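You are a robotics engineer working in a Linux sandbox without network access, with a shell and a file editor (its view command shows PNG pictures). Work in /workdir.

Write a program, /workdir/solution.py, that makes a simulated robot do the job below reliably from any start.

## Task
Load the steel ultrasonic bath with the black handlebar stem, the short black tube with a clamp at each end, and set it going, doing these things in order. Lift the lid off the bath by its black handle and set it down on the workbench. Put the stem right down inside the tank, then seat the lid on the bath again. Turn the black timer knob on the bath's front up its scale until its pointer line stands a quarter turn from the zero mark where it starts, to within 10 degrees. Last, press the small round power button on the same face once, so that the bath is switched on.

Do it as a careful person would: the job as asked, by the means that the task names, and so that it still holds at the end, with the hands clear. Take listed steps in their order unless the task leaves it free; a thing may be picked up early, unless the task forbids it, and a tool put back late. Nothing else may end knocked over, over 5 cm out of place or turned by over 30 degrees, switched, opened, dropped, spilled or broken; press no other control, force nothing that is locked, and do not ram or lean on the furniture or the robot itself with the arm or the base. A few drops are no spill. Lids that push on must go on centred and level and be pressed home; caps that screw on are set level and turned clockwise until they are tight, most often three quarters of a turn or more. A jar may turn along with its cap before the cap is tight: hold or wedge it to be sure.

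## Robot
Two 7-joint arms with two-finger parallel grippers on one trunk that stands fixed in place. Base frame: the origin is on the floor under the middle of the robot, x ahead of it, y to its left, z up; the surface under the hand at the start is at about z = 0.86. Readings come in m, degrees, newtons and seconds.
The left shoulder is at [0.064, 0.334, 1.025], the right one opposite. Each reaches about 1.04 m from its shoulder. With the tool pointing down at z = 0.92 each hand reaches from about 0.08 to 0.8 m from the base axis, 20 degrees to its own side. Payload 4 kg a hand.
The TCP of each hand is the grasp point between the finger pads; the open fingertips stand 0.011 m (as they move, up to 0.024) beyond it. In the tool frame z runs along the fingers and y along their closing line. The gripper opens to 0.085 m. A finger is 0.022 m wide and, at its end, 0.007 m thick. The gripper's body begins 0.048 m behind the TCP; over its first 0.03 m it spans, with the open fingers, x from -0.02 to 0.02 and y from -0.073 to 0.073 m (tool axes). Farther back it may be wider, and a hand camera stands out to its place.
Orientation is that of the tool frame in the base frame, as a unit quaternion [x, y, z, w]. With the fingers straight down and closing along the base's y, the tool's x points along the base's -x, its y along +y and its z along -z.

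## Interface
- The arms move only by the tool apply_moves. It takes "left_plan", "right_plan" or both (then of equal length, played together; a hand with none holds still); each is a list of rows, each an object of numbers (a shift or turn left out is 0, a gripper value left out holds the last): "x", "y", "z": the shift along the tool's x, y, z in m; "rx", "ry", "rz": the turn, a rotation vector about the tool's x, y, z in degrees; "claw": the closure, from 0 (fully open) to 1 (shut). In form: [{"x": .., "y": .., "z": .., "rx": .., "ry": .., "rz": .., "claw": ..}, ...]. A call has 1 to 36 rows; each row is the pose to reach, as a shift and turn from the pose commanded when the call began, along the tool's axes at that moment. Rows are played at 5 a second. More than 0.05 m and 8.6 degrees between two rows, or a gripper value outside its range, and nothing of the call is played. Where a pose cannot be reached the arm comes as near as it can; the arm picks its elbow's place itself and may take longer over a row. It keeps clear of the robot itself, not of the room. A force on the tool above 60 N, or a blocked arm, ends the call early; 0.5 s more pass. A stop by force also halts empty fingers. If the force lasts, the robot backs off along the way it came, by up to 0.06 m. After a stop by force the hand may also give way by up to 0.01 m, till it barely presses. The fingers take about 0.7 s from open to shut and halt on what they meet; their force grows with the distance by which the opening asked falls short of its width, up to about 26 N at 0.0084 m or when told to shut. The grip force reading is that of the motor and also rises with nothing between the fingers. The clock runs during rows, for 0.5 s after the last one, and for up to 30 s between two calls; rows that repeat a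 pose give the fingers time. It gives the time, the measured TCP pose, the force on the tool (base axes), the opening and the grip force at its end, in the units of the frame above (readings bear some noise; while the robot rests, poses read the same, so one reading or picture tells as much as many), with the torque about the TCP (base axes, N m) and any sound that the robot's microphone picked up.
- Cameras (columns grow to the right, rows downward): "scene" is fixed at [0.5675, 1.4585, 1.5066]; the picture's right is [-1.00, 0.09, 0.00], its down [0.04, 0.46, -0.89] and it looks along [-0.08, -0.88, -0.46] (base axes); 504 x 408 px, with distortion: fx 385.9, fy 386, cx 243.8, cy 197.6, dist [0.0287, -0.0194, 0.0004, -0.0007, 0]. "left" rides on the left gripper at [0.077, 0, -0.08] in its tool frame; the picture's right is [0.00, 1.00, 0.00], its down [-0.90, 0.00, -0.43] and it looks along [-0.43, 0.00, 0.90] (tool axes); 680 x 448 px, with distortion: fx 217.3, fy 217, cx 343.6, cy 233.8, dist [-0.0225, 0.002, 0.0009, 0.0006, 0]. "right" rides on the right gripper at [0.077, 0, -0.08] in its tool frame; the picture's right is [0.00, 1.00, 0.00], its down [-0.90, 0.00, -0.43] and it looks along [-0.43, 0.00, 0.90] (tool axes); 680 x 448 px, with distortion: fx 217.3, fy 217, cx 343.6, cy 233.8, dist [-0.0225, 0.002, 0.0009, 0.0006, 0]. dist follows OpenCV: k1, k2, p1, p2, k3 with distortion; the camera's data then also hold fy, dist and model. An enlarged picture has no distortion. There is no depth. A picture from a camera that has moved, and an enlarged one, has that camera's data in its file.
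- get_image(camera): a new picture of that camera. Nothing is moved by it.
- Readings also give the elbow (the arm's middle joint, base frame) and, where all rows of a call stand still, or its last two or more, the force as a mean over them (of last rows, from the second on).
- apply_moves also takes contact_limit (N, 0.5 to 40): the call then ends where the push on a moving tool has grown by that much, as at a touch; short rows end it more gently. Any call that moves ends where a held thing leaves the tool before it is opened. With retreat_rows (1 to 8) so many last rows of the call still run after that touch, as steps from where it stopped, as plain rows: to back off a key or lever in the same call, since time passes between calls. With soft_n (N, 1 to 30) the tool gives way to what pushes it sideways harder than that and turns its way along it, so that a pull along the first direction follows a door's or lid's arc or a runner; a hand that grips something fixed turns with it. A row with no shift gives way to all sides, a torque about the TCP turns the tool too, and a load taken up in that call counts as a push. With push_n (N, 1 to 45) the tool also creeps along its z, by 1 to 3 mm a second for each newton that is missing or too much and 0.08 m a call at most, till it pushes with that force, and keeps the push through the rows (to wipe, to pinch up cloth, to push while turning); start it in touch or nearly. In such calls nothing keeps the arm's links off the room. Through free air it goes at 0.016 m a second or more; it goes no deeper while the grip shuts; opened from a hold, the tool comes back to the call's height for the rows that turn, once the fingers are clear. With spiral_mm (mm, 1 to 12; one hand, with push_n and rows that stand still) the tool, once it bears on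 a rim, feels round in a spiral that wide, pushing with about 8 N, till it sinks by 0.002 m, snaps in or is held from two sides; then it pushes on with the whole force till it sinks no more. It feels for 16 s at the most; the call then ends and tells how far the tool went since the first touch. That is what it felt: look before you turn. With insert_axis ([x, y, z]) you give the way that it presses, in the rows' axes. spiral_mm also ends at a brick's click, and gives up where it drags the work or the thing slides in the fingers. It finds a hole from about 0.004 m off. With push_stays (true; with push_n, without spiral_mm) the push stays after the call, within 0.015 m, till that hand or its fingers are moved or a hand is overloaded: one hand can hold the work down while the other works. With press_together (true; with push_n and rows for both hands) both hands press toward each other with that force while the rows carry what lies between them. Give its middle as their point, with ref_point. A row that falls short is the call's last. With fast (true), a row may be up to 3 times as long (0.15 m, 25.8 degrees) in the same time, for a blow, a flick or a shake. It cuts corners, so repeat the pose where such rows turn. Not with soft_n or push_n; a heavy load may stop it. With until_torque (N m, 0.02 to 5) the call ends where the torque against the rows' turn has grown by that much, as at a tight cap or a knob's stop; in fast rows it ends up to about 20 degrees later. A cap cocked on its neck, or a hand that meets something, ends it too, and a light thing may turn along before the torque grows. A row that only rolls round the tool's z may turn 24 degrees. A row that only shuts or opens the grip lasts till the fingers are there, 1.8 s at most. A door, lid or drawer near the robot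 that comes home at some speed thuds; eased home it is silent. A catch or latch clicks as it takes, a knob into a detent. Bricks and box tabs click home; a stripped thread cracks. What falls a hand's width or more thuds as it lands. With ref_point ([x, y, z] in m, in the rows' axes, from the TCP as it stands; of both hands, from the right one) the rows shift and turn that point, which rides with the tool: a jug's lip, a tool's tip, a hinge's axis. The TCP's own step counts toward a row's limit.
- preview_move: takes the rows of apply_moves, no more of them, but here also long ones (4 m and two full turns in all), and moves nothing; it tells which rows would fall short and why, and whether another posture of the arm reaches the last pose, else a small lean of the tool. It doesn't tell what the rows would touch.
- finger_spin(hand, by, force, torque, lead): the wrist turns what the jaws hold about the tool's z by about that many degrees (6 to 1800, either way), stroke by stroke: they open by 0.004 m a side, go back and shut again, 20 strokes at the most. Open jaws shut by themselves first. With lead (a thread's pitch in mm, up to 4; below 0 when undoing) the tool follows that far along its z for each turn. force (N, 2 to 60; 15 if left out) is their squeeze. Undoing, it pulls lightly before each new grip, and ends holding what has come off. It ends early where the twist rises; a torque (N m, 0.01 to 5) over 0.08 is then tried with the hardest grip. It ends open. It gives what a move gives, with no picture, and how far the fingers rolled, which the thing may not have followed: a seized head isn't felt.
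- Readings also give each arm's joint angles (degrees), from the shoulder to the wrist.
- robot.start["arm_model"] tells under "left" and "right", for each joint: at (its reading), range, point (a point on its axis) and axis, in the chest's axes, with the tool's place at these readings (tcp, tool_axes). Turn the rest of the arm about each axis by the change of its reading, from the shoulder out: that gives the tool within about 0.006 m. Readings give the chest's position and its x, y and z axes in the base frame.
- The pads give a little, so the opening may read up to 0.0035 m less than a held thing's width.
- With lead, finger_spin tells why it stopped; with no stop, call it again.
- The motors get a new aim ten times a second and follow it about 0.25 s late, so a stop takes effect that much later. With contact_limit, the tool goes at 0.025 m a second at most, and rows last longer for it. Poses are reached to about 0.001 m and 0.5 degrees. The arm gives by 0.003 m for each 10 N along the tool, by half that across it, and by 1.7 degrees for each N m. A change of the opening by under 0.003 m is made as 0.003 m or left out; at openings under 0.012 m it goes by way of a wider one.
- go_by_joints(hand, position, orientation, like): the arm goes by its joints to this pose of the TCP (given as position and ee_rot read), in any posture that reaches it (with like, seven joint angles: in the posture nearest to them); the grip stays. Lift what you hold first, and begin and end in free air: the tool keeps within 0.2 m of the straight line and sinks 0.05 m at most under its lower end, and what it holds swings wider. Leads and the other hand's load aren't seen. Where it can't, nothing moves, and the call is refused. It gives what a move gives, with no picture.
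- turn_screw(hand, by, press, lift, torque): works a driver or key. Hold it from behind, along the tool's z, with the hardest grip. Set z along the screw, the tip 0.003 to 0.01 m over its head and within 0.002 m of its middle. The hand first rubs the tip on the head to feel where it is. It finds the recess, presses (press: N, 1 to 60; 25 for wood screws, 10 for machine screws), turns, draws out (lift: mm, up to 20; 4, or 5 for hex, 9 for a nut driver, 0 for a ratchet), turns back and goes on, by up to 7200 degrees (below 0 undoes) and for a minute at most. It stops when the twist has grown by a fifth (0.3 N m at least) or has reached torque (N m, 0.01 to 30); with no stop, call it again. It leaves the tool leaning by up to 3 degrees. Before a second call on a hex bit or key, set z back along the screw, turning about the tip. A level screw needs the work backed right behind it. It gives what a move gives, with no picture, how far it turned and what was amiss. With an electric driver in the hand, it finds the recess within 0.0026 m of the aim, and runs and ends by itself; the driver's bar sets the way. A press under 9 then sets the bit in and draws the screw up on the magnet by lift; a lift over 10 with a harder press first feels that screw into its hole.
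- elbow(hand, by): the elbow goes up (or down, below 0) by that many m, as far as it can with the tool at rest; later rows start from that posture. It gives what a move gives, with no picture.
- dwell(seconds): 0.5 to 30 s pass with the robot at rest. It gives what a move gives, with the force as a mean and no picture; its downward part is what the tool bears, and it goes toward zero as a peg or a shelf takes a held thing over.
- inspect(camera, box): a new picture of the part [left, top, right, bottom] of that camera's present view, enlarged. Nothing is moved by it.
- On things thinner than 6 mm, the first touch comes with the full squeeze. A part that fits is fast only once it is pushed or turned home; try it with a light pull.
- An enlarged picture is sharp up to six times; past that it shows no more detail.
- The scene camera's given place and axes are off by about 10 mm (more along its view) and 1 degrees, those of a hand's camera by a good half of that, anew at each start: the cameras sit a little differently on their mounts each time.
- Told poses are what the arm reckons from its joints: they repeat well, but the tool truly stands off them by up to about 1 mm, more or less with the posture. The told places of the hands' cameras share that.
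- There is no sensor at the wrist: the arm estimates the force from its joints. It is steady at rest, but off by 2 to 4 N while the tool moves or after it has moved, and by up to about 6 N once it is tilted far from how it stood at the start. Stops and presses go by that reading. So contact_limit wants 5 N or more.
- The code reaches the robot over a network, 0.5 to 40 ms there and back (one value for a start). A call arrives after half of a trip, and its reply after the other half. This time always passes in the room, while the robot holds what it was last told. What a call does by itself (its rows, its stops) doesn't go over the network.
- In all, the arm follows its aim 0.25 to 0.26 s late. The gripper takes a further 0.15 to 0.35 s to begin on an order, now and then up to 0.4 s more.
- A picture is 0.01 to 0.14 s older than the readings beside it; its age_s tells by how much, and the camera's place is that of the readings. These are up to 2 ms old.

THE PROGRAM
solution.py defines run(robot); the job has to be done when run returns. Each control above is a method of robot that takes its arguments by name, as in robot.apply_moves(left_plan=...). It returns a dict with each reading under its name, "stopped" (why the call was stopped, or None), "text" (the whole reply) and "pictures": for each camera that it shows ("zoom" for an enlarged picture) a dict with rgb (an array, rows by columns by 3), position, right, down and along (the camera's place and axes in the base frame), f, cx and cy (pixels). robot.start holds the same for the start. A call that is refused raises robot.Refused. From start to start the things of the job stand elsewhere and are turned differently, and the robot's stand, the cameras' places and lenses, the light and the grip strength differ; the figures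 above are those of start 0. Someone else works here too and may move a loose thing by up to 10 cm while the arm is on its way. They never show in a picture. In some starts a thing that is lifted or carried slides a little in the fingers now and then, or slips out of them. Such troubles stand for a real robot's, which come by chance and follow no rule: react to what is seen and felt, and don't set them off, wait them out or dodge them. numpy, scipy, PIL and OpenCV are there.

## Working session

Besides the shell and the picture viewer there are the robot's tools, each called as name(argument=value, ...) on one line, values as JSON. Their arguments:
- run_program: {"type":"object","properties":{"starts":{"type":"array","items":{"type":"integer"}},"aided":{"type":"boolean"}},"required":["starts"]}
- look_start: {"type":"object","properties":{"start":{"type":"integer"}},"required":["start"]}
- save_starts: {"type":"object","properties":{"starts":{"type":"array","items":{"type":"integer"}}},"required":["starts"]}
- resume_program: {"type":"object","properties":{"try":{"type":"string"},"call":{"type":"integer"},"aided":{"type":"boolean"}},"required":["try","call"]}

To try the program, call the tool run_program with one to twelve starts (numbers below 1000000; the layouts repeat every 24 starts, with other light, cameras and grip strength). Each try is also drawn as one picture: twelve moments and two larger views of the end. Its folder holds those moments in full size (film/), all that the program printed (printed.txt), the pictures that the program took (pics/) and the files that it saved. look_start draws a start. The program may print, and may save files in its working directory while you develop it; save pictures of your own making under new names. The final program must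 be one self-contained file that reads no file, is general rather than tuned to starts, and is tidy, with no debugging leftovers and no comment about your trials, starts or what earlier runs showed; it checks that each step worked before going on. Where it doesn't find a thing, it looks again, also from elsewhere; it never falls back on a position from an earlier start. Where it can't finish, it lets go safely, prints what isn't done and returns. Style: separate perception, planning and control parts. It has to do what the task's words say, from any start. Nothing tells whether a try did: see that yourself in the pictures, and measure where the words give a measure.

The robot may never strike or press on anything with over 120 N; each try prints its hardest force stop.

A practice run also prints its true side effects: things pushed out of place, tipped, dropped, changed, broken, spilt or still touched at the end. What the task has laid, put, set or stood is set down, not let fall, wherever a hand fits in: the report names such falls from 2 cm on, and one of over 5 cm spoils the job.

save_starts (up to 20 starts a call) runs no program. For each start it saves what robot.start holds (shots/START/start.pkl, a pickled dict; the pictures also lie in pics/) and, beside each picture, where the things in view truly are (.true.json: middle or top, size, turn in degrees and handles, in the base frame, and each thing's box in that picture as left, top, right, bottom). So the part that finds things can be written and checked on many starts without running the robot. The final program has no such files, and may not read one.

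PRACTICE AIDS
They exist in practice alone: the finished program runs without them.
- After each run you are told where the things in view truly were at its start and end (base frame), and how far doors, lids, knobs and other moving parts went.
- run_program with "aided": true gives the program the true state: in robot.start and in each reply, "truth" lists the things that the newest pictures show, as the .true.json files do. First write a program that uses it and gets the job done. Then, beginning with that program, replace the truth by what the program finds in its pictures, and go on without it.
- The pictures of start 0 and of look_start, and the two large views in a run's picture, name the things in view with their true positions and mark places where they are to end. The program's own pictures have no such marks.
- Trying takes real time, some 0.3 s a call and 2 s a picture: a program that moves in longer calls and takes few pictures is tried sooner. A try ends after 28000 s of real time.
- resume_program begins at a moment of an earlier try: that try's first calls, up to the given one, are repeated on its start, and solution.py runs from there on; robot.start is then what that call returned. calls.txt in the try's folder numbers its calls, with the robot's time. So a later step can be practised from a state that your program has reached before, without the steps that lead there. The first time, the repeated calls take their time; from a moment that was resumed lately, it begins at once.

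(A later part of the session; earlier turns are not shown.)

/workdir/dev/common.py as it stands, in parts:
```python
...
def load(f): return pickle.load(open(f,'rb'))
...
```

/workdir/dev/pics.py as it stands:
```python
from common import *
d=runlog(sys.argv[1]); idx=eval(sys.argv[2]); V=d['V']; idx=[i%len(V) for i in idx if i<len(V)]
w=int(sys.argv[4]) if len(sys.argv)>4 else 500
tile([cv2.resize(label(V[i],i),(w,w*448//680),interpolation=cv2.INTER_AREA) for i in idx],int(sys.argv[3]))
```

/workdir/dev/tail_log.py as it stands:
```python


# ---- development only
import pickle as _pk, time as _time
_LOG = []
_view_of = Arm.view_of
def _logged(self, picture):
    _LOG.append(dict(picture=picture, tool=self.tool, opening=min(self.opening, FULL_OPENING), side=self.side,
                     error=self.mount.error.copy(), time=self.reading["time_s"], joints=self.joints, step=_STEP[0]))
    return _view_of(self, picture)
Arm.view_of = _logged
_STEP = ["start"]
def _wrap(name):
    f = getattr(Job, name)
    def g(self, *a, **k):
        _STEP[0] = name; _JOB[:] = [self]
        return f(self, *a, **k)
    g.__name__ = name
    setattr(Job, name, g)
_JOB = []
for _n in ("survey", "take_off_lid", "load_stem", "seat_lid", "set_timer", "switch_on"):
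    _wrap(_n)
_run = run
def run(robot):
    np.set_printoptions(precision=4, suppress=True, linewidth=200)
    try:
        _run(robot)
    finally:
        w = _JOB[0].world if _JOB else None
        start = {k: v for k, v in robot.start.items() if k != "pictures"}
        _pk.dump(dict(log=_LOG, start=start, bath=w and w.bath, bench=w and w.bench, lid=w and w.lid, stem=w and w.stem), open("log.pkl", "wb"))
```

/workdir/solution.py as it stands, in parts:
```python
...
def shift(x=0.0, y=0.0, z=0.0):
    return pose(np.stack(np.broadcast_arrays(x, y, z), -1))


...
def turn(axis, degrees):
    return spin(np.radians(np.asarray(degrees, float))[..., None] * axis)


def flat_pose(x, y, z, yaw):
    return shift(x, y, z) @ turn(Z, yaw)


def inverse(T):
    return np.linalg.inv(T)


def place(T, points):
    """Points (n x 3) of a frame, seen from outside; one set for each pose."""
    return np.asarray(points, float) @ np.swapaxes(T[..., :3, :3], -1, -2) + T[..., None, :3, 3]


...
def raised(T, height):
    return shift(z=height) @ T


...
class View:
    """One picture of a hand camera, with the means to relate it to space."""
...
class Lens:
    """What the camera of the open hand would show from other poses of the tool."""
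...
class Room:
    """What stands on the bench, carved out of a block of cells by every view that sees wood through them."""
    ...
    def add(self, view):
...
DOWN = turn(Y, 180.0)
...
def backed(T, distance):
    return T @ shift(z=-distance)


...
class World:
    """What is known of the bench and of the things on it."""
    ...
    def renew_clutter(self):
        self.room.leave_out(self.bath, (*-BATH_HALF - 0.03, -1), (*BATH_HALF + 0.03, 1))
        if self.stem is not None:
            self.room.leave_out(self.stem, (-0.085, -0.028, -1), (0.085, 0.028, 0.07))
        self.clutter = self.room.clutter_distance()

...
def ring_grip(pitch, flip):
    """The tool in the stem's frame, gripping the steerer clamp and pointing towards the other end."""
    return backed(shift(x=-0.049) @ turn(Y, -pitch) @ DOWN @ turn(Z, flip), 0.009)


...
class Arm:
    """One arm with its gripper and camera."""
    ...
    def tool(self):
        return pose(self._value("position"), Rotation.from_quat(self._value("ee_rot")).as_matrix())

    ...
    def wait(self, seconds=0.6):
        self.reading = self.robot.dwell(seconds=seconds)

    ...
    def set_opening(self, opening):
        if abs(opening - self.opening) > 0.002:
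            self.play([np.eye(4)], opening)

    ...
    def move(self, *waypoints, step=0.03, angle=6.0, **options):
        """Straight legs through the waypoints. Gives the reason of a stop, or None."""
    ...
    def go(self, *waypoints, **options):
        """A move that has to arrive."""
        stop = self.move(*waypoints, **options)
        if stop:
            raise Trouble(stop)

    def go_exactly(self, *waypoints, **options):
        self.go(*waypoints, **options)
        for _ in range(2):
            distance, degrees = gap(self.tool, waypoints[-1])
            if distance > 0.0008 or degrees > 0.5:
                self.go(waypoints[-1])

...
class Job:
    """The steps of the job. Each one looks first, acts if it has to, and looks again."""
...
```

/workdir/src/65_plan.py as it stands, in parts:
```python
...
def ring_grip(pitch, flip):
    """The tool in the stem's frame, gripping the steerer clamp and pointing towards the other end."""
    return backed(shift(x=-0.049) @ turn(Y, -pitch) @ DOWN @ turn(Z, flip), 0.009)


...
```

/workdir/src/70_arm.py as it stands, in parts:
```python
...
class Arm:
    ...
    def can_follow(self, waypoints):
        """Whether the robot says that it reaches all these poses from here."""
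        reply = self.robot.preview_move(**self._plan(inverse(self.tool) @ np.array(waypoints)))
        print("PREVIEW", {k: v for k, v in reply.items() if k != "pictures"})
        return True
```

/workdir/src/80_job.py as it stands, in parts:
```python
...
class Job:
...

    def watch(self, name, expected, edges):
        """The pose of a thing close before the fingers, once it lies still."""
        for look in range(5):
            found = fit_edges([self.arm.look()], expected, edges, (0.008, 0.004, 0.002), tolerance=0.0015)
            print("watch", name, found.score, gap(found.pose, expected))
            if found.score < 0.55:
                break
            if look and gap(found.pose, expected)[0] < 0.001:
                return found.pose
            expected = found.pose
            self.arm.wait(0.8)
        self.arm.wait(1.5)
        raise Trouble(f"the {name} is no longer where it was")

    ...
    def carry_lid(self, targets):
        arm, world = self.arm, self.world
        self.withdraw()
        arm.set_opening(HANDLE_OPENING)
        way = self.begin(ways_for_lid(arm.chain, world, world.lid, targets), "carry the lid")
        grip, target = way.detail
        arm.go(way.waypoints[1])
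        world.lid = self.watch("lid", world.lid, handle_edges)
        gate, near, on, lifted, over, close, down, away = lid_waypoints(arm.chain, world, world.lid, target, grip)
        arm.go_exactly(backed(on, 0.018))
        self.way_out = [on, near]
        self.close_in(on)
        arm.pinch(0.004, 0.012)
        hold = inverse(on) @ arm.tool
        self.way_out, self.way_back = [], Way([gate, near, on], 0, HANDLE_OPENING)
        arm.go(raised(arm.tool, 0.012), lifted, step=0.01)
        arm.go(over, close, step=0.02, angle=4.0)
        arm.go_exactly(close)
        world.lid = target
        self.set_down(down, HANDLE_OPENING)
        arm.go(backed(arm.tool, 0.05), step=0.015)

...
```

View /workdir/runs/010_start0/film.png

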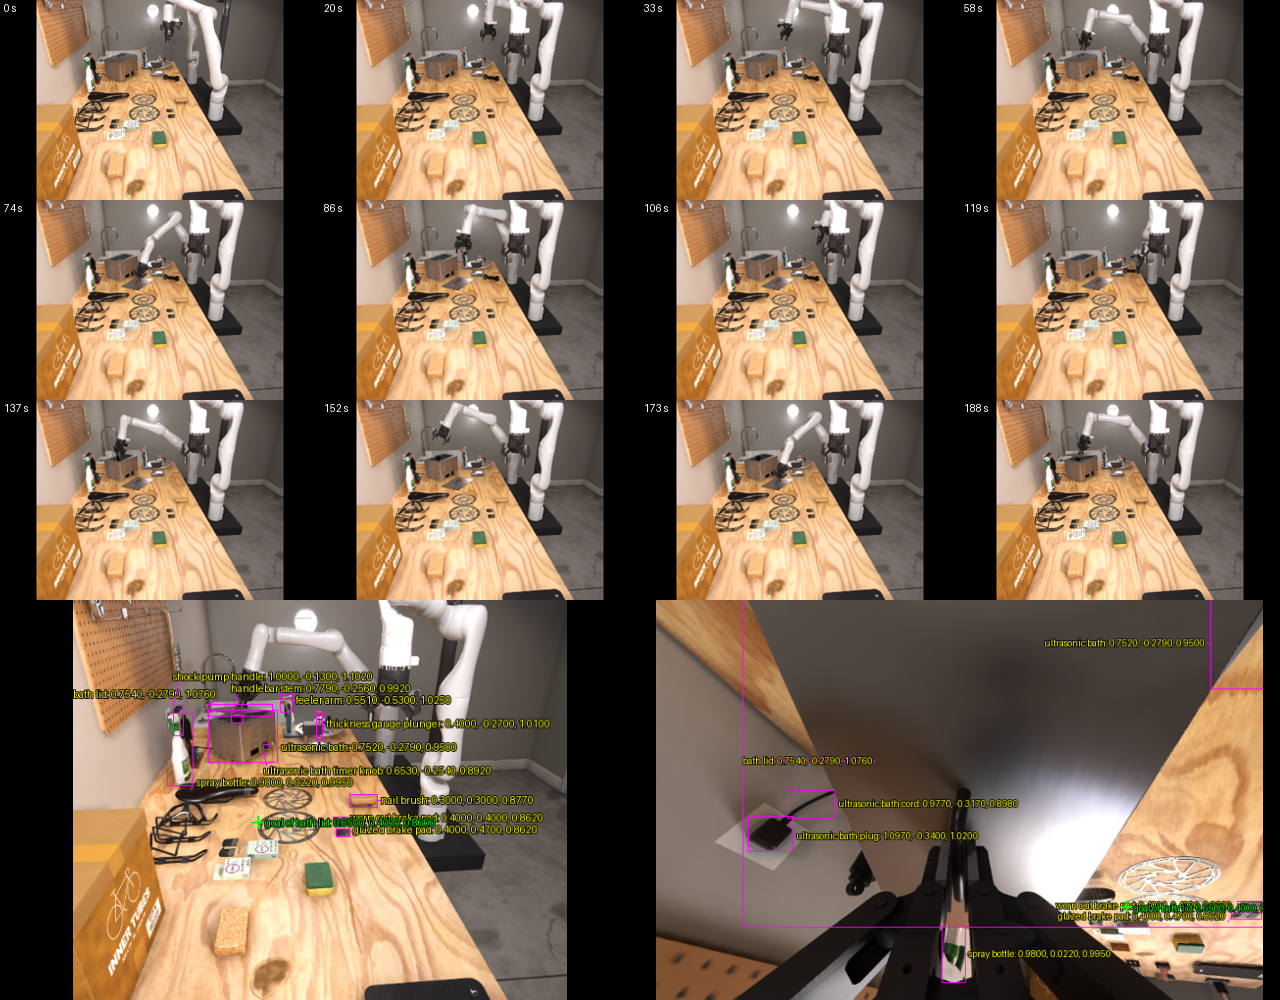

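```bash
cd /workdir && cat > dev/tail_resume.py <<'E'


# ---- development only
import pickle as _pk, glob as _glob
def rebuild(robot, name):
    np.set_printoptions(precision=4, suppress=True, linewidth=200)
    d = _pk.load(open(_glob.glob(f'/workdir/runs/{name}*/log.pkl')[0], 'rb'))
    now = dict(robot.start); robot.start = {**d['start'], **now}
    job = Job(robot); side = d['log'][-1]['side']
    job.arm = arm = [a for a in job.arms if a.side == side][0]; arm.mount.error = d['log'][-1]['error']
    S = [e for e in d['log'] if e['step'] == 'survey' and e['side'] == side]
    views = [View(e['picture'], arm.mount, e['tool'], e['opening']) for e in S]
    job.lens = Lens(views[-1], S[-1]['tool'])
    room = Room(d['bench'], (0.12, d['bath'][1, 3] - 0.45), (1.0, d['bath'][1, 3] + 0.7))
    for v in views: room.add(v)
    job.world = World(room, d['bath']); job.world.stem = d['stem']; job.world.lid = d['lid']; job.world.renew_clutter()
    return job, d
def true(robot, side, name):
    t = robot.get_image(camera=side)['truth']; t = t['things'] if isinstance(t, dict) else t
    return next((x for x in t if x['name'] == name), None)
E
cat > dev/x1.py <<'E'
def run(robot):
    d = _pk.load(open('/workdir/runs/010_start0/log.pkl', 'rb')); robot.start = {**d['start'], **robot.start}
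    arm = Arm(robot, 'right')
    def rep(tag):
        t = true(robot, 'right', 'handlebar stem')
        print(tag, arm.reading['time_s'], np.round(1000*place(inverse(arm.tool), [t['centre']])[0], 1), t['tilt'], arm.opening, arm.reading['right_grip_force'], arm.force)
    rep('begin')
    for i in range(4):
        arm.wait(2.5); rep('wait')
    for i in range(3):
        arm.go(raised(arm.tool, 0.07)); rep('up')
    for i in range(3):
        arm.go(arm.tool @ turn(Z, 25)); rep('roll')
E
cat src/*.py dev/tail_resume.py dev/x1.py > solution.py
```

```text
(no output)
```

resume_program(try="010_start0", call=67, aided=true)

```text
start 0: the program ran to its end; ended at 139 s after 21 calls; force stops 0; side effects: stem is still touched; picture: runs/011_start0/film.png
truly, at the start (base frame, m): bath lid middle [0.752, -0.279, 1.056], turned -123.0 degrees; plywood workbench top [0.65, 0.4, 0.86], turned -90.0 degrees; handlebar stem middle [0.304, -0.13, 0.881], turned -25.0 degrees; ultrasonic bath middle [0.752, -0.279, 0.95], turned -123.0 degrees; ultrasonic bath timer knob middle [0.653, -0.254, 0.892], turned to 0.0 degrees (shut 0.0, open 270.0); ultrasonic bath power button middle [0.625, -0.308, 0.886], slid to -0.0 (shut 0.0, open 0.002); thickness gauge plunger middle [0.4, -0.27, 1.01], slid to -0.0 (shut 0.0, open 0.03); thickness gauge power button middle [0.38, -0.292, 0.955], slid to -0.0 (shut 0.0, open 0.003); nail brush middle [0.3, 0.3, 0.877], turned 0.0 degrees; feeler arm middle [0.551, -0.53, 1.025], turned to 105.0 degrees (shut -3.0, open 105.0)
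truly, at the end (base frame, m): bath lid middle [0.607, -0.081, 0.876], turned -123.0 degrees; plywood workbench top [0.65, 0.4, 0.86], turned -90.0 degrees; handlebar stem middle [0.272, -0.125, 1.102], turned -24.0 degrees; ultrasonic bath middle [0.752, -0.279, 0.95], turned -123.0 degrees; ultrasonic bath timer knob middle [0.653, -0.254, 0.892], turned to 0.0 degrees (shut 0.0, open 270.0); ultrasonic bath power button middle [0.625, -0.308, 0.886], slid to -0.0 (shut 0.0, open 0.002); thickness gauge plunger middle [0.4, -0.27, 1.01], slid to -0.0 (shut 0.0, open 0.03); thickness gauge power button middle [0.38, -0.292, 0.955], slid to -0.0 (shut 0.0, open 0.003); glazed brake pad middle [0.4, 0.47, 0.862], turned -90.0 degrees; worn out brake pad middle [0.4, 0.4, 0.862], turned -90.0 degrees; nail brush middle [0.3, 0.3, 0.877], turned 0.0 degrees; sponge middle [0.5, 0.7, 0.876]
truly, parts that move: ultrasonic bath timer knob turns from 0 (shut) to 270 (open) degrees: 0 at the start, 0 to 0 on the way, 0 at the end; ultrasonic bath power button slides from 0 (shut) to 2 (open) mm: -0 at the start, -0 to -0 on the way, -0 at the end; thickness gauge plunger slides from 0 (shut) to 30 (open) mm: -0 at the start, -0 to -0 on the way, -0 at the end; thickness gauge power button slides from 0 (shut) to 3 (open) mm: -0 at the start, -0 to -0 on the way, -0 at the end; feeler arm turns from -3 (shut) to 105 (open) degrees: 105 at the start, 105 to 105 on the way, 105 at the end; run-out handwheel turns from 0 (shut) to 360 (open) degrees: 60 at the start, 60 to 60 on the way, 60 at the end; run-out zero button slides from 0 (shut) to 3 (open) mm: -0 at the start, -0 to -0 on the way, -0 at the end; spray bottle trigger turns from 0 (shut) to 20 (open) degrees: -0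 at the start, -0 to -0 on the way, -0 at the end
begin 118.9 [45.8 -0.2 26.1] 5 0.0313 25.5 [1.8 0.4 0.8]
wait 122.2 [39.3 -0.6 46.6] 30 0.0313 25.5 [1.5 0.2 0.5]
wait 125.2 [35.7 -0.7 51. ] 36 0.0313 25.6 [1.6 0.1 0.9]
wait 128.2 [35.7 -0.7 51. ] 36 0.0313 26.1 [1.9 0.3 0.8]
wait 131.2 [35.7 -0.7 51. ] 36 0.0313 25.9 [1.6 0.3 1.1]
up 132.4 [ 7.3 -0.4 70.2] 75 0.0313 25.8 [ 1.3  2.  -0.9]
up 133.5 [ 7.4  0.1 69.7] 75 0.0313 26.0 [ 0.7  1.4 -1.7]
up 134.7 [ 7.5 -0.5 70.2] 75 0.0313 25.9 [-0.5  0.6 -0.1]
roll 136.2 [ 7.3  0.3 69.6] 76 0.0313 25.5 [ 0.1  1.  -1.1]
roll 137.8 [ 8.2 -0.2 69.5] 81 0.0313 26.0 [ 0.8  2.4 -0.3]
roll 139.3 [ 7.3 -0.6 70.2] 86 0.0313 25.6 [0.1 1.  0.2]
```

```bash
cd /workdir && cat > dev/x1.py <<'E'
def run(robot):
    d = _pk.load(open('/workdir/runs/010_start0/log.pkl', 'rb')); robot.start = {**d['start'], **robot.start}
    arm = Arm(robot, 'right')
    def rep():
        t = true(robot, 'right', 'handlebar stem')
        return (np.round(1000*place(inverse(arm.tool), [t['centre']])[0]), t['tilt'])
    for x,pitch,back in ((-0.03,15,0.009),(-0.03,30,0.009),(-0.04,30,0.009),(-0.04,15,0.009),(-0.049,40,0.012),(-0.049,15,0.009),(-0.04,15,0.015),(-0.049,30,0.009)):
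        t = true(robot, 'right', 'handlebar stem')
        S = flat_pose(*t['centre'][:2], 0.881, t['yaw'])
        on = S @ backed(shift(x=x) @ turn(Y, -pitch) @ DOWN @ turn(Z, 180), back)
        arm.go_exactly(raised(on, 0.04)); arm.go_exactly(on); arm.set_opening(0)
        arm.go(raised(on, 0.05), step=0.012); a = rep(); arm.wait(8); b = rep()
        print(x, pitch, back, arm.opening, *a, *b)
        arm.move(on, step=0.004); arm.set_opening(0.056); arm.go(raised(on, 0.06))
E
cat src/*.py dev/tail_resume.py dev/x1.py > solution.py
```

```text
(no output)
```

resume_program(try="010_start0", call=60, aided=true)

```text
start 0: the program crashed; ended at 253 s after 89 calls; force stops 0; side effects: none; picture: runs/012_start0/film.png
truly, at the start (base frame, m): bath lid middle [0.752, -0.279, 1.056], turned -123.0 degrees; plywood workbench top [0.65, 0.4, 0.86], turned -90.0 degrees; handlebar stem middle [0.304, -0.13, 0.881], turned -25.0 degrees; ultrasonic bath middle [0.752, -0.279, 0.95], turned -123.0 degrees; ultrasonic bath timer knob middle [0.653, -0.254, 0.892], turned to 0.0 degrees (shut 0.0, open 270.0); ultrasonic bath power button middle [0.625, -0.308, 0.886], slid to -0.0 (shut 0.0, open 0.002); thickness gauge plunger middle [0.4, -0.27, 1.01], slid to -0.0 (shut 0.0, open 0.03); thickness gauge power button middle [0.38, -0.292, 0.955], slid to -0.0 (shut 0.0, open 0.003); nail brush middle [0.3, 0.3, 0.877], turned 0.0 degrees; feeler arm middle [0.551, -0.53, 1.025], turned to 105.0 degrees (shut -3.0, open 105.0)
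truly, at the end (base frame, m): bath lid middle [0.607, -0.081, 0.876], turned -123.0 degrees; plywood workbench top [0.65, 0.4, 0.86], turned -90.0 degrees; handlebar stem middle [0.312, -0.132, 0.881], turned -25.0 degrees; ultrasonic bath middle [0.752, -0.279, 0.95], turned -123.0 degrees; ultrasonic bath timer knob middle [0.653, -0.254, 0.892], turned to 0.0 degrees (shut 0.0, open 270.0); ultrasonic bath power button middle [0.625, -0.308, 0.886], slid to -0.0 (shut 0.0, open 0.002); thickness gauge power button middle [0.38, -0.292, 0.955], slid to -0.0 (shut 0.0, open 0.003); thickness gauge plunger middle [0.4, -0.27, 1.01], slid to -0.0 (shut 0.0, open 0.03); glazed brake pad middle [0.4, 0.47, 0.862], turned -90.0 degrees; worn out brake pad middle [0.4, 0.4, 0.862], turned -90.0 degrees; nail brush middle [0.3, 0.3, 0.877], turned 0.0 degrees; sponge middle [0.5, 0.7, 0.876]; run-out handwheel middle [0.367, -0.534, 0.895], turned to 60.0 degrees (shut 0.0, open 360.0)
truly, parts that move: ultrasonic bath timer knob turns from 0 (shut) to 270 (open) degrees: 0 at the start, 0 to 0 on the way, 0 at the end; ultrasonic bath power button slides from 0 (shut) to 2 (open) mm: -0 at the start, -0 to -0 on the way, -0 at the end; thickness gauge plunger slides from 0 (shut) to 30 (open) mm: -0 at the start, -0 to -0 on the way, -0 at the end; thickness gauge power button slides from 0 (shut) to 3 (open) mm: -0 at the start, -0 to -0 on the way, -0 at the end; feeler arm turns from -3 (shut) to 105 (open) degrees: 105 at the start, 105 to 105 on the way, 105 at the end; run-out handwheel turns from 0 (shut) to 360 (open) degrees: 60 at the start, 60 to 60 on the way, 60 at the end; run-out zero button slides from 0 (shut) to 3 (open) mm: -0 at the start, -0 to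 -0 on the way, -0 at the end; spray bottle trigger turns from 0 (shut) to 20 (open) degrees: -0 at the start, -0 to -0 on the way, -0 at the end
-0.03 15 0.009 0.0307 [30.  0. 16.] 1 [30.  0. 16.] 1
-0.03 30 0.009 0.0307 [26.  0. 24.] 0 [26.  0. 23.] 0
-0.04 30 0.009 0.0307 [36. -0. 29.] 0 [36.  0. 28.] 0
-0.04 15 0.009 0.0307 [39. -0. 20.] 0 [39.  0. 20.] 1
-0.049 40 0.012 0.0313 [37. -0. 44.] 0 [37. -0. 44.] 0
-0.049 15 0.009 0.0313 [48.  0. 22.] 1 [47. -0. 22.] 1
-0.04 15 0.015 0.0313 [38.  1. 29.] 5 [38.  0. 29.] 5
Traceback (most recent call last):
  File "solution.py", line 1653, in run
    arm.go(raised(on, 0.05), step=0.012); a = rep(); arm.wait(8); b = rep()
    ~~~~~~^^^^^^^^^^^^^^^^^^^^^^^^^^^^^^
  File "solution.py", line 1295, in go
    raise Trouble(stop)
<run_path>.Trouble: stopped in row 5 (right hand): the held thing left the tool; the commanded pose is now the measured one
```

```bash
cd /workdir && sed -i 's/shift(x=-0.049) @ turn(Y, -pitch) @ DOWN @ turn(Z, flip), 0.009)/shift(x=-0.038) @ turn(Y, -pitch) @ DOWN @ turn(Z, flip), 0.008)/' src/65_plan.py && python3 - <<'E'
s=open('/workdir/src/70_arm.py').read()
s=s.replace('''        print("PREVIEW", {k: v for k, v in reply.items() if k != "pictures"})
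        return True
''','''        if "every row is in reach" not in reply["text"]: print("PREVIEW", reply["text"])
        return "every row is in reach" in reply["text"]
''')
open('/workdir/src/70_arm.py','w').write(s)
s=open('/workdir/src/80_job.py').read()
s=s.replace('''        world.lid = self.watch("lid", world.lid, handle_edges)''','''        world.lid = self.watch("lid", world.lid, handle_edges, (0, 1))''')
s=s.replace('''    def watch(self, name, expected, edges):''','''    def watch(self, name, expected, edges, freedom=(0, 1, 5)):''').replace("(0.008, 0.004, 0.002), tolerance=0.0015)","(0.008, 0.004, 0.002), freedom, 0.0015)")
open('/workdir/src/80_job.py','w').write(s)
E
cat src/*.py dev/tail_log.py > solution.py
```

```text
(no output)
```

run_program(starts=[19])

```text
start 19: the program ran to its end; ended at 333 s after 198 calls; force stops 0; side effects: none; picture: runs/013_start19/film.png
truly, at the start (base frame, m): bath lid middle [0.667, -0.297, 1.056], turned -92.0 degrees; plywood workbench top [0.65, 0.45, 0.86], turned -90.0 degrees; handlebar stem middle [0.319, -0.028, 0.881], turned -110.0 degrees; ultrasonic bath middle [0.668, -0.297, 0.95], turned -92.0 degrees; ultrasonic bath timer knob middle [0.571, -0.327, 0.892], turned to 0.0 degrees (shut 0.0, open 270.0); ultrasonic bath power button middle [0.574, -0.388, 0.886], slid to -0.0 (shut 0.0, open 0.002); thickness gauge plunger middle [0.4, -0.22, 1.01], slid to -0.0 (shut 0.0, open 0.03); thickness gauge power button middle [0.38, -0.242, 0.955], slid to -0.0 (shut 0.0, open 0.003); feeler arm middle [0.551, -0.48, 1.025], turned to 105.0 degrees (shut -3.0, open 105.0); run-out handwheel middle [0.367, -0.484, 0.895], turned to 60.0 degrees (shut 0.0, open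 360.0); run-out zero button middle [0.52, -0.588, 0.96], slid to -0.0 (shut 0.0, open 0.003)
truly, at the end (base frame, m): bath lid middle [0.668, -0.297, 1.056], turned -92.0 degrees; plywood workbench top [0.65, 0.45, 0.86], turned -90.0 degrees; handlebar stem middle [0.662, -0.289, 0.941], turned -84.0 degrees; ultrasonic bath middle [0.668, -0.297, 0.95], turned -92.0 degrees; ultrasonic bath timer knob middle [0.571, -0.327, 0.892], turned to 89.4 degrees (shut 0.0, open 270.0); ultrasonic bath power button middle [0.574, -0.388, 0.886], slid to -0.0 (shut 0.0, open 0.002); thickness gauge plunger middle [0.4, -0.22, 1.01], slid to -0.0 (shut 0.0, open 0.03); feeler arm middle [0.551, -0.48, 1.025], turned to 105.0 degrees (shut -3.0, open 105.0); thickness gauge power button middle [0.38, -0.242, 0.955], slid to -0.0 (shut 0.0, open 0.003); run-out zero button middle [0.52, -0.588, 0.96], slid to -0.0 (shut 0.0, open 0.003); run-out handwheel middle [0.367, -0.484, 0.895], turned to 60.0 degrees (shut 0.0, open 360.0); glazed brake pad middle [0.4, 0.52, 0.862], turned -90.0 degrees; worn out brake pad middle [0.4, 0.45, 0.862], turned -90.0 degrees; nail brush middle [0.3, 0.35, 0.877], turned 0.0 degrees; greasy sprocket middle [0.68, -0.57, 0.861], turned -90.0 degrees
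truly, parts that move: ultrasonic bath timer knob turns from 0 (shut) to 270 (open) degrees: 0 at the start, 0 to 89.4 on the way, 89.4 at the end; ultrasonic bath power button slides from 0 (shut) to 2 (open) mm: -0 at the start, -0 to -0 on the way, -0 at the end; thickness gauge plunger slides from 0 (shut) to 30 (open) mm: -0 at the start, -0 to -0 on the way, -0 at the end; thickness gauge power button slides from 0 (shut) to 3 (open) mm: -0 at the start, -0 to -0 on the way, -0 at the end; feeler arm turns from -3 (shut) to 105 (open) degrees: 105 at the start, 105 to 105 on the way, 105 at the end; run-out handwheel turns from 0 (shut) to 360 (open) degrees: 60 at the start, 60 to 60 on the way, 60 at the end; run-out zero button slides from 0 (shut) to 3 (open) mm: -0 at the start, -0 to -0 on the way, -0 at the end; rags drawer slides from 0 (shut) to 360 (open) mm: 0 at the start, 0 to 0 on the way, 0 at the end
b 0.0228 [ 0.1  1.  -0.7]
turned [ 1.4  1.9 -0.5] elbow: [0.213, -0.5262, 1.3638]
right joints allow a turn about the tool's z of: [170.0, -250.0]
chest position: [-0.0, -0.0001, 1.0247]
chest axes: [[1.0, 0.0, 0.0], [0.0, 1.0, 0.0], [0.0, 0.0, 1.0]]
knob 0.0228 [ 0.4  0.8 -0.9]
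turned [-2.8  1.1  3. ] 111, -0.5239, 1.3671]
right joints allow a turn about the tool's z of: [170.0, -250.0]
chest position: [-0.0001, -0.0001, 1.0247]
chest axes: [[1.0, 0.0, 0.0001], [0.0, 1.0, 0.0], [-0.0001, 0.0, 1.0]]
knob 0.0228 [-0.8 -0.8 -1.2]
turned [-0.2  1.4  2.1] bow: [0.2101, -0.522, 1.368]
right joints allow a turn about the tool's z of: [170.0, -250.0]
chest position: [-0.0, 0.0, 1.0247]
chest axes: [[1.0, 0.0, 0.0], [0.0, 1.0, -0.0001], [0.0, 0.0001, 1.0]]
knob 0.0228 [-0.6  1.3 -1. ]
turned [1.2 2.8 0.4] [0.212, -0.5209, 1.3681]
right joints allow a turn about the tool's z of: [170.0, -250.0]
chest position: [-0.0, -0.0001, 1.0247]
chest axes: [[1.0, 0.0, 0.0], [0.0, 1.0, -0.0001], [0.0, 0.0001, 1.0]]
knob 0.0228 [-0.5 -0.8 -0.7]
turned [-0.7 -1.1  1.3] lbow: [0.2109, -0.5199, 1.3691]
right joints allow a turn about the tool's z of: [170.0, -250.0]
chest position: [-0.0, -0.0001, 1.0247]
chest axes: [[1.0, 0.0, 0.0], [0.0, 1.0, 0.0], [0.0, 0.0, 1.0]]
knob 0.0228 [ 0.9  0.  -0.5]
turned [-0.5  0.  -0.4] 1, -0.5191, 1.369]
right joints allow a turn about the tool's z of: [170.0, -250.0]
chest position: [-0.0, -0.0001, 1.0247]
chest axes: [[1.0, 0.0, 0.0], [0.0, 1.0, 0.0], [0.0, 0.0, 1.0]]
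heard: click
front 0.9629629629629629 [-0.0019  0.0004  0.      1.    ] 0.8451621469625508
done set_timer 298.2
button None time_s: 318.1
left_position: [0.3004, 0.52, 1.2199]
left_ee_rot: [-0.501, 0.866, -0.002, 0.0]
left_force: [0.1, 0.2, -0.2]
left_moment: [-0.05, 0.02, -0.04]
left_width: 0.0852
left_grip_force: 0.0
left_joint angles: [-15.7, -0.2, 23.2, 74.7, -0.2, 105.5, 158.7]
left_elbow: [0.059, 0.336, 1.446]
right_position: [0.5417, -0.379, 0.9002]
right_ee_rot: [0.889, -0.338, 0.302, 0.06]
right_force: [1.6, -0.2, -1.7]
right_moment: [0.13, 0.09, -0.21]
right_width: 0.0
right_grip_force: 19.1
right_joint angles: [17.3, 22.4, 12.0, 124.7, 75.6, 18.0, -119.5]
right_elbow: [0.2159, -0.2869, 1.4129]
right joints allow a turn about the tool's z of: [200.0, -300.0]
chest position: [-0.0, -0.0001, 1.0247]
chest axes: [[1.0, 0.0, 0.0], [0.0, 1.0, 0.0], [0.0, 0.0, 1.0]]
heard: click
front 0.9907407407407407 [-0.0024  0.0004  0.      1.    ] 0.8303758082956136
done switch_on 331.5
```

```bash
cd /workdir; grep -E "^(watch|set down|lid|stem|held|tank|in tank|bath|seat|front|done|PREV)" runs/013_start19/printed.txt | sed 's/np.float64//g' | cut -c1-170; grep -c "^knob" runs/013_start19/printed.txt; grep -n heard runs/013_start19/printed.txt; python3 dev/pics.py 013_start19 'range(-12,0)' 3 660
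```

```text
done survey 33.0
watch lid 0.9861111111111112 ((0.0013254936217181078), (9.656305270602175e-17))
watch lid 1.0 ((0.00038429788107594183), (9.656305270602175e-17))
set down -2.3982278045786565e-05 stopped in row 12 (right hand): the force on the tool changed by as much as was asked; the commanded pose now lies on the row's line, as 
lid 0.8794642857142857
done take_off_lid 81.3
bath open 0.974025974025974 [-0.0005 -0.0005  0.      1.    ]
stem 0.8384615384615385
watch stem 0.927536231884058 ((0.001586279983492549), (0.5221246864320368))
watch stem 0.927536231884058 ((7.914018251336026e-05), (0.08577391153342953))
held 0.9864864864864865 ((0.001737205426784818), (2.3877889299261272))
held 0.8289473684210527 ((0.002283222704653876), (2.7702330399321786))
tank None [-1.4  0.7  1.3]
tank None [-0.9  0.4  4.4] ((0.0010549526531559478), (0.23447874252760087)) 0.03387499397746126
in tank 0.7894736842105263 [-0.0078 -0.0062  0.081   1.    ]
done load_stem 146.4
lid 0.9017857142857143
watch lid 1.0 ((0.0014465234149072092), (1.9142647730198345e-15))
watch lid 0.9871794871794872 ((8.514938171179888e-05), (1.9142647730198345e-15))
set down -0.0005239822780456205 stopped in row 12 (right hand): the force on the tool changed by as much as was asked; the commanded pose now lies on the row's line, as f
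lid 0.6157894736842106
seat [-0.0011 -0.0008  0.      1.    ] 0.31372565088706494
done seat_lid 188.4
front 0.9814814814814815 [-0.0017  0.0002  0.      1.    ] 0.7651913478513279
front 0.9629629629629629 [-0.0019  0.0004  0.      1.    ] 0.8451621469625508
done set_timer 298.2
front 0.9907407407407407 [-0.0024  0.0004  0.      1.    ] 0.8303758082956136
done switch_on 331.5
9
70:heard: click
93:heard: click
```

View /workdir/view/t.png

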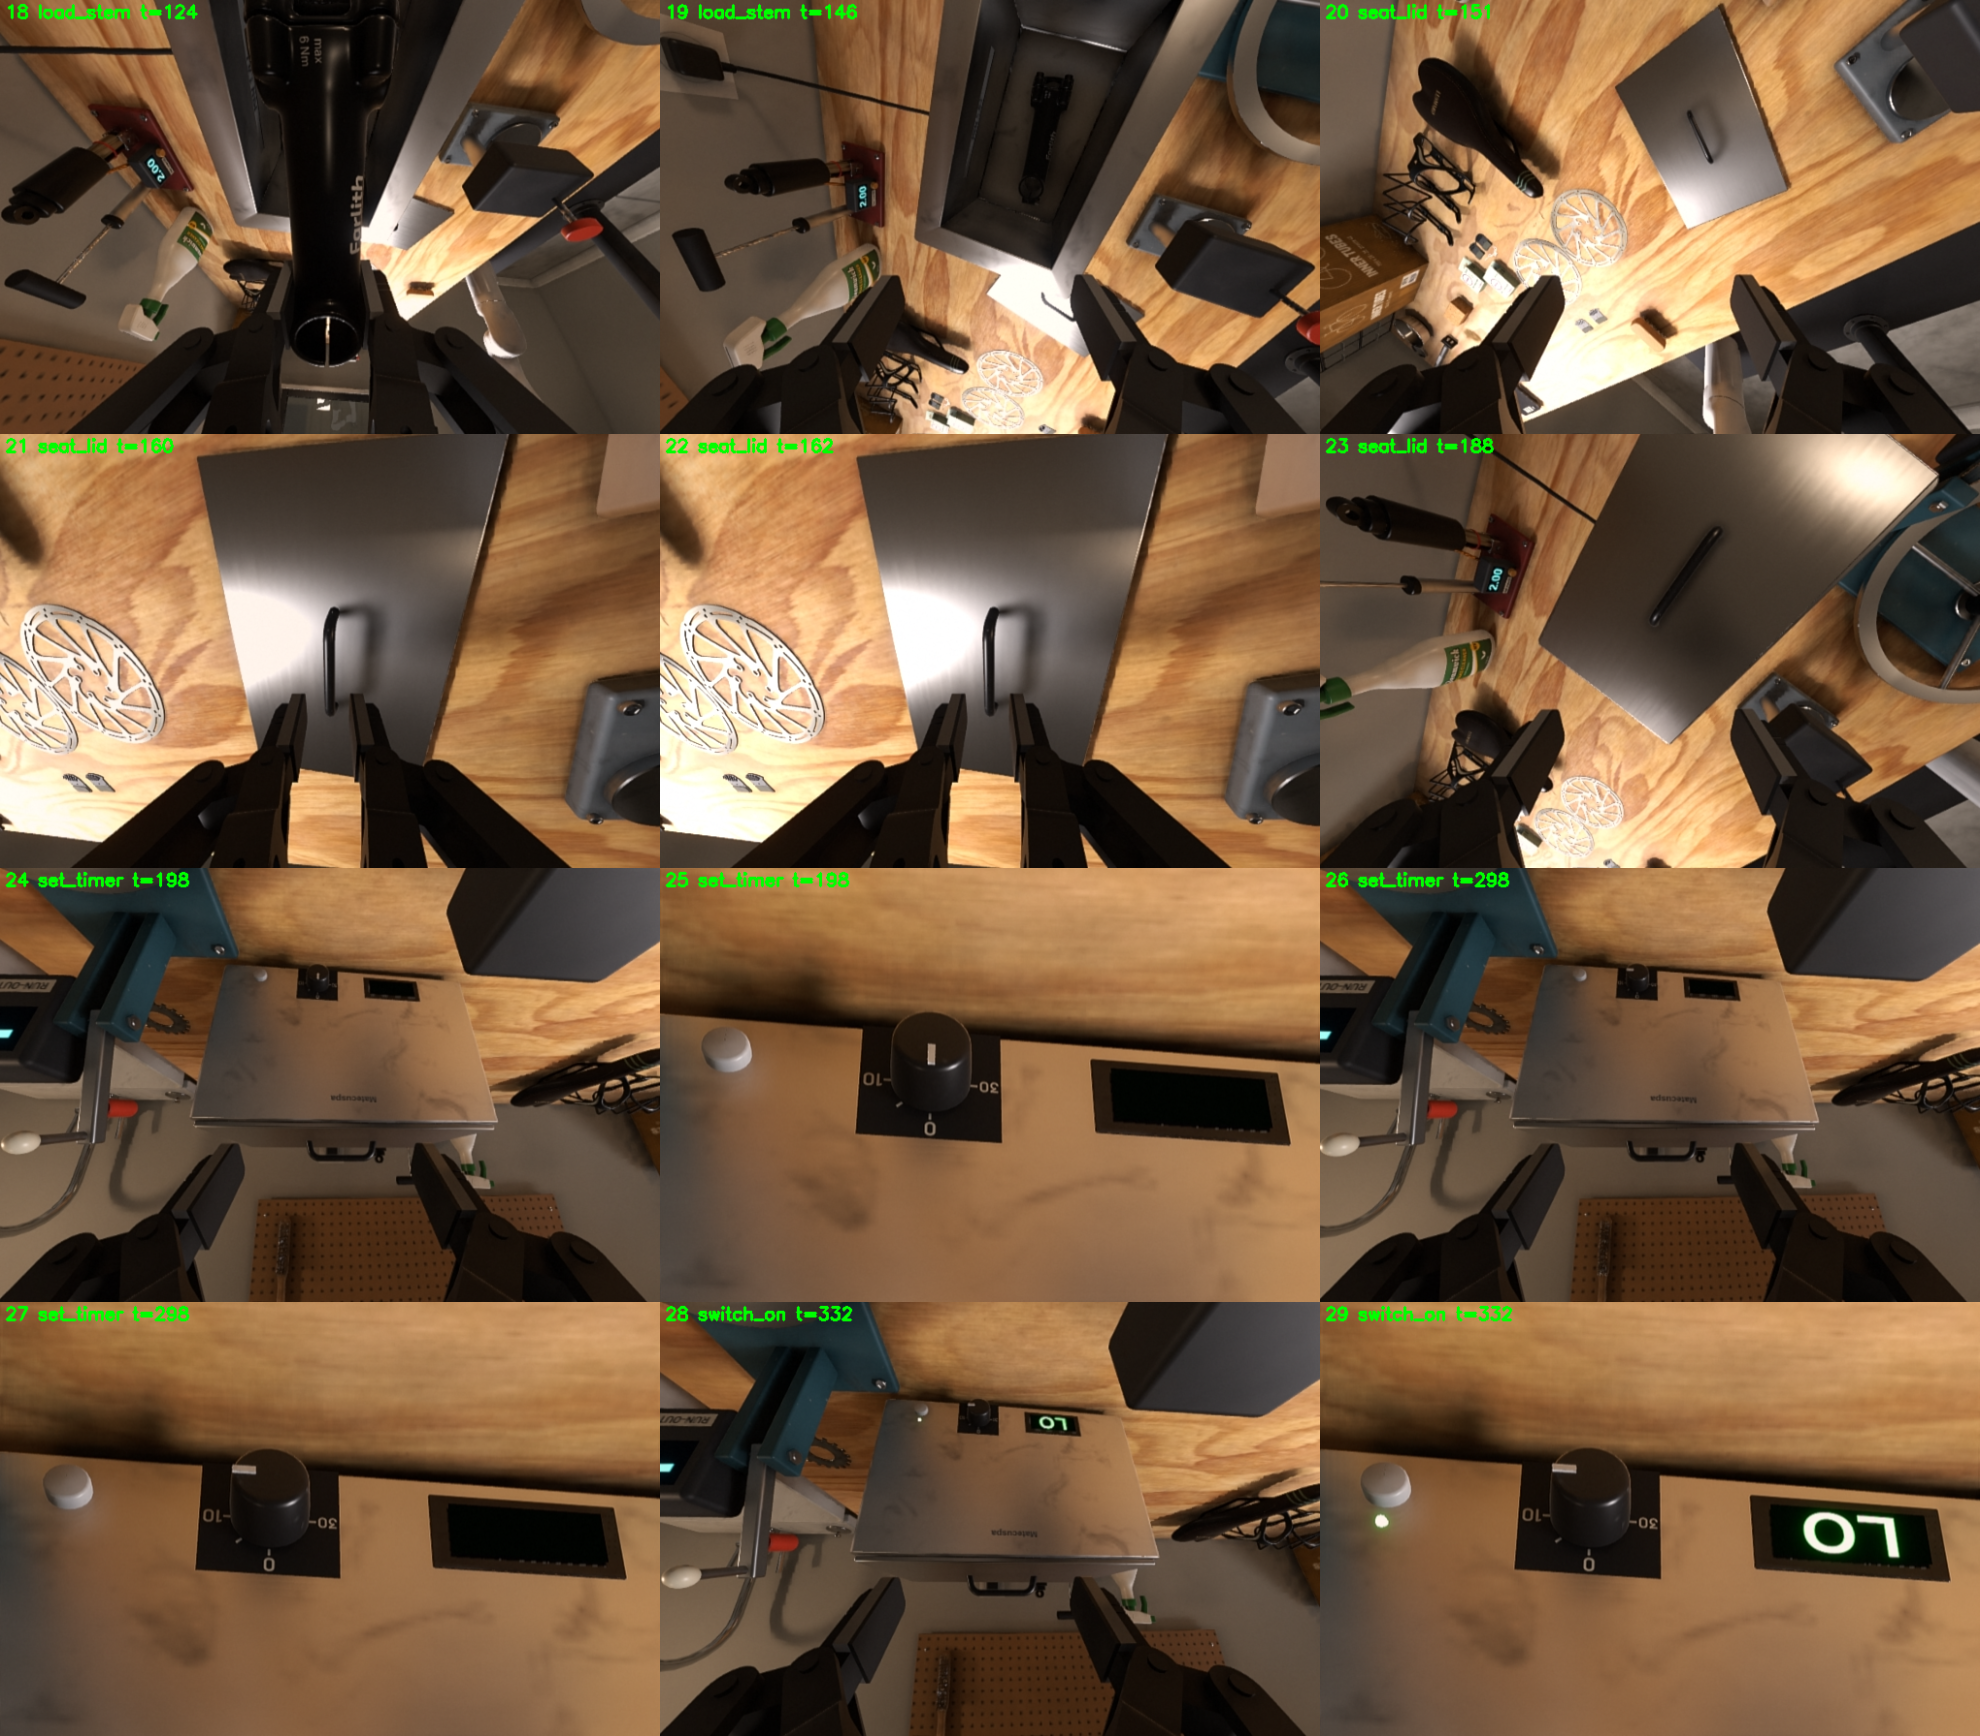

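```bash
cd /workdir && tail -16 runs/013_start19/calls.txt | tr '\n' ';'; cat > dev/x1.py <<'E'
def run(robot):
    d = _pk.load(open('/workdir/runs/010_start0/log.pkl', 'rb')); robot.start = {**d['start'], **robot.start}
    arm = Arm(robot, 'right')
    def rep():
        t = true(robot, 'right', 'handlebar stem')
        return f"{np.round(1000*place(inverse(arm.tool), [t['centre']])[0])} {t['tilt']} w{arm.opening*1000:.1f}" if t else 'gone'
    for i in range(16):
        t = true(robot, 'right', 'handlebar stem')
        if t is None or t['tilt'] > 5 or abs(t['centre'][2]-0.881) > 0.002: print('odd', t); break
        S = flat_pose(*t['centre'][:2], 0.881, t['yaw']); G = ring_grip(20, 180); on = S @ G
        home = flat_pose(0.33, -0.05, 0.881, -25) @ G
        arm.go_exactly(raised(on, 0.04)); arm.go_exactly(on); arm.set_opening(0); out = []
        for k, goal in enumerate((raised(on, 0.07), raised(home, 0.2), shift(0.1, 0.05, 0.2) @ home, raised(home, 0.03))):
            stop = arm.move(goal, step=0.015); out.append(rep())
            if stop: out.append(f"STOP {stop} z={arm.tool[2,3]:.3f} {arm.reading.get('heard')}"); break
        print(i, arm.reading['time_s'], ' | '.join(out))
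        if not stop: arm.move(home, step=0.004)
        arm.set_opening(0.056); arm.go(raised(home, 0.12))
E
cat src/*.py dev/tail_resume.py dev/x1.py > solution.py
```

```text
183 301.4 s apply_moves;184 307.8 s go_by_joints;185 307.8 s preview_move;186 312.7 s apply_moves;187 313.4 s apply_moves;188 314.2 s apply_moves;189 318.1 s apply_moves;190 319.6 s apply_moves;191 321.7 s apply_moves;192 323.4 s apply_moves;193 330.1 s go_by_joints;194 330.1 s preview_move;195 331.5 s apply_moves;196 331.5 s get_image;197 331.6 s inspect;198 333.0 s apply_moves;
```

resume_program(try="010_start0", call=60, aided=true)

```text
start 0: the program ran to its end; ended at 334 s after 205 calls; force stops 0; side effects: none; picture: runs/014_start0/film.png
truly, at the start (base frame, m): bath lid middle [0.752, -0.279, 1.056], turned -123.0 degrees; plywood workbench top [0.65, 0.4, 0.86], turned -90.0 degrees; handlebar stem middle [0.304, -0.13, 0.881], turned -25.0 degrees; ultrasonic bath middle [0.752, -0.279, 0.95], turned -123.0 degrees; ultrasonic bath timer knob middle [0.653, -0.254, 0.892], turned to 0.0 degrees (shut 0.0, open 270.0); ultrasonic bath power button middle [0.625, -0.308, 0.886], slid to -0.0 (shut 0.0, open 0.002); thickness gauge plunger middle [0.4, -0.27, 1.01], slid to -0.0 (shut 0.0, open 0.03); thickness gauge power button middle [0.38, -0.292, 0.955], slid to -0.0 (shut 0.0, open 0.003); nail brush middle [0.3, 0.3, 0.877], turned 0.0 degrees; feeler arm middle [0.551, -0.53, 1.025], turned to 105.0 degrees (shut -3.0, open 105.0)
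truly, at the end (base frame, m): bath lid middle [0.607, -0.081, 0.876], turned -123.0 degrees; plywood workbench top [0.65, 0.4, 0.86], turned -90.0 degrees; handlebar stem middle [0.295, -0.05, 0.878], turned -59.0 degrees; ultrasonic bath middle [0.752, -0.279, 0.95], turned -123.0 degrees; ultrasonic bath timer knob middle [0.653, -0.254, 0.892], turned to 0.0 degrees (shut 0.0, open 270.0); thickness gauge plunger middle [0.4, -0.27, 1.01], slid to -0.0 (shut 0.0, open 0.03); thickness gauge power button middle [0.38, -0.292, 0.955], slid to -0.0 (shut 0.0, open 0.003); nail brush middle [0.3, 0.3, 0.877], turned 0.0 degrees; glazed brake pad middle [0.4, 0.47, 0.862], turned -90.0 degrees; worn out brake pad middle [0.4, 0.4, 0.862], turned -90.0 degrees; brake rotor middle [0.566, 0.225, 0.861], turned -90.0 degrees; sponge middle [0.5, 0.7, 0.876]
truly, parts that move: ultrasonic bath timer knob turns from 0 (shut) to 270 (open) degrees: 0 at the start, 0 to 0 on the way, 0 at the end; ultrasonic bath power button slides from 0 (shut) to 2 (open) mm: -0 at the start, -0 to -0 on the way, -0 at the end; thickness gauge plunger slides from 0 (shut) to 30 (open) mm: -0 at the start, -0 to -0 on the way, -0 at the end; thickness gauge power button slides from 0 (shut) to 3 (open) mm: -0 at the start, -0 to -0 on the way, -0 at the end; feeler arm turns from -3 (shut) to 105 (open) degrees: 105 at the start, 105 to 105 on the way, 105 at the end; run-out handwheel turns from 0 (shut) to 360 (open) degrees: 60 at the start, 60 to 60 on the way, 60 at the end
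0 124.3 [36. -0. 21.] 0 w30.7 | [36.  0. 21.] 0 w30.7 | [36. -0. 21.] 0 w30.7 | [36. -0. 20.] 0 w30.7
1 135.2 [ 9. -3. 87.] 0 w0.0 | STOP stopped in row 5 (right hand): the held thing left the tool; the commanded pose is now the measured one z=0.960 None
2 152.2 [36. -0. 21.] 1 w30.7 | [36. -0. 21.] 0 w30.7 | [36.  0. 20.] 0 w30.7 | [36. -0. 20.] 0 w30.7
3 173.1 [35. -0. 21.] 1 w30.7 | [35. -1. 21.] 1 w30.7 | [35. -1. 20.] 0 w30.7 | [35. -1. 21.] 0 w30.7
4 190.8 [36. -1. 21.] 0 w30.7 | [36. -0. 21.] 0 w30.7 | [36. -0. 21.] 0 w30.7 | [36. -0. 21.] 0 w30.7
5 210.8 [36.  0. 20.] 0 w30.7 | [36. -0. 20.] 1 w30.7 | [35.  1. 22.] 2 w30.7 | [35. -0. 22.] 3 w30.7
6 230.0 [37. -0. 21.] 0 w30.7 | [37. -0. 21.] 0 w30.7 | [37. -1. 22.] 0 w30.7 | [37.  0. 21.] 0 w30.7
7 250.7 [36.  0. 20.] 0 w30.7 | [36. -0. 21.] 1 w30.7 | [35. -0. 20.] 0 w30.7 | [36.  0. 20.] 0 w30.7
8 269.6 [36. -1. 21.] 0 w30.7 | [37.  0. 21.] 0 w30.7 | [37. -0. 21.] 0 w30.7 | [36. -1. 21.] 0 w30.7
9 287.9 [36. -0. 20.] 0 w30.7 | [36. -0. 21.] 0 w30.7 | [36. -0. 20.] 0 w30.7 | [36. -0. 21.] 0 w30.7
10 299.2 [10. -3. 87.] 0 w0.0 | STOP stopped in row 5 (right hand): the held thing left the tool; the commanded pose is now the measured one z=0.959 None
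11 316.5 [35. -0. 21.] 0 w30.7 | [36.  0. 22.] 1 w30.7 | [35. -0. 21.] 0 w30.7 | [35.  0. 23.] 3 w30.7
12 331.0 [36. -0. 21.] 0 w30.7 | [-64.  15. 201.] 90 w0.0 | STOP stopped in row 9 (right hand): the held thing left the tool; the commanded pose is now the measured one z=1.089 thud
odd {'name': 'handlebar stem', 'centre': [0.295, -0.05, 0.878], 'size': [0.144, 0.041, 0.042], 'yaw': -59.0, 'tilt': 90, 'foot_top_z': [0.854, 0.903]}
```

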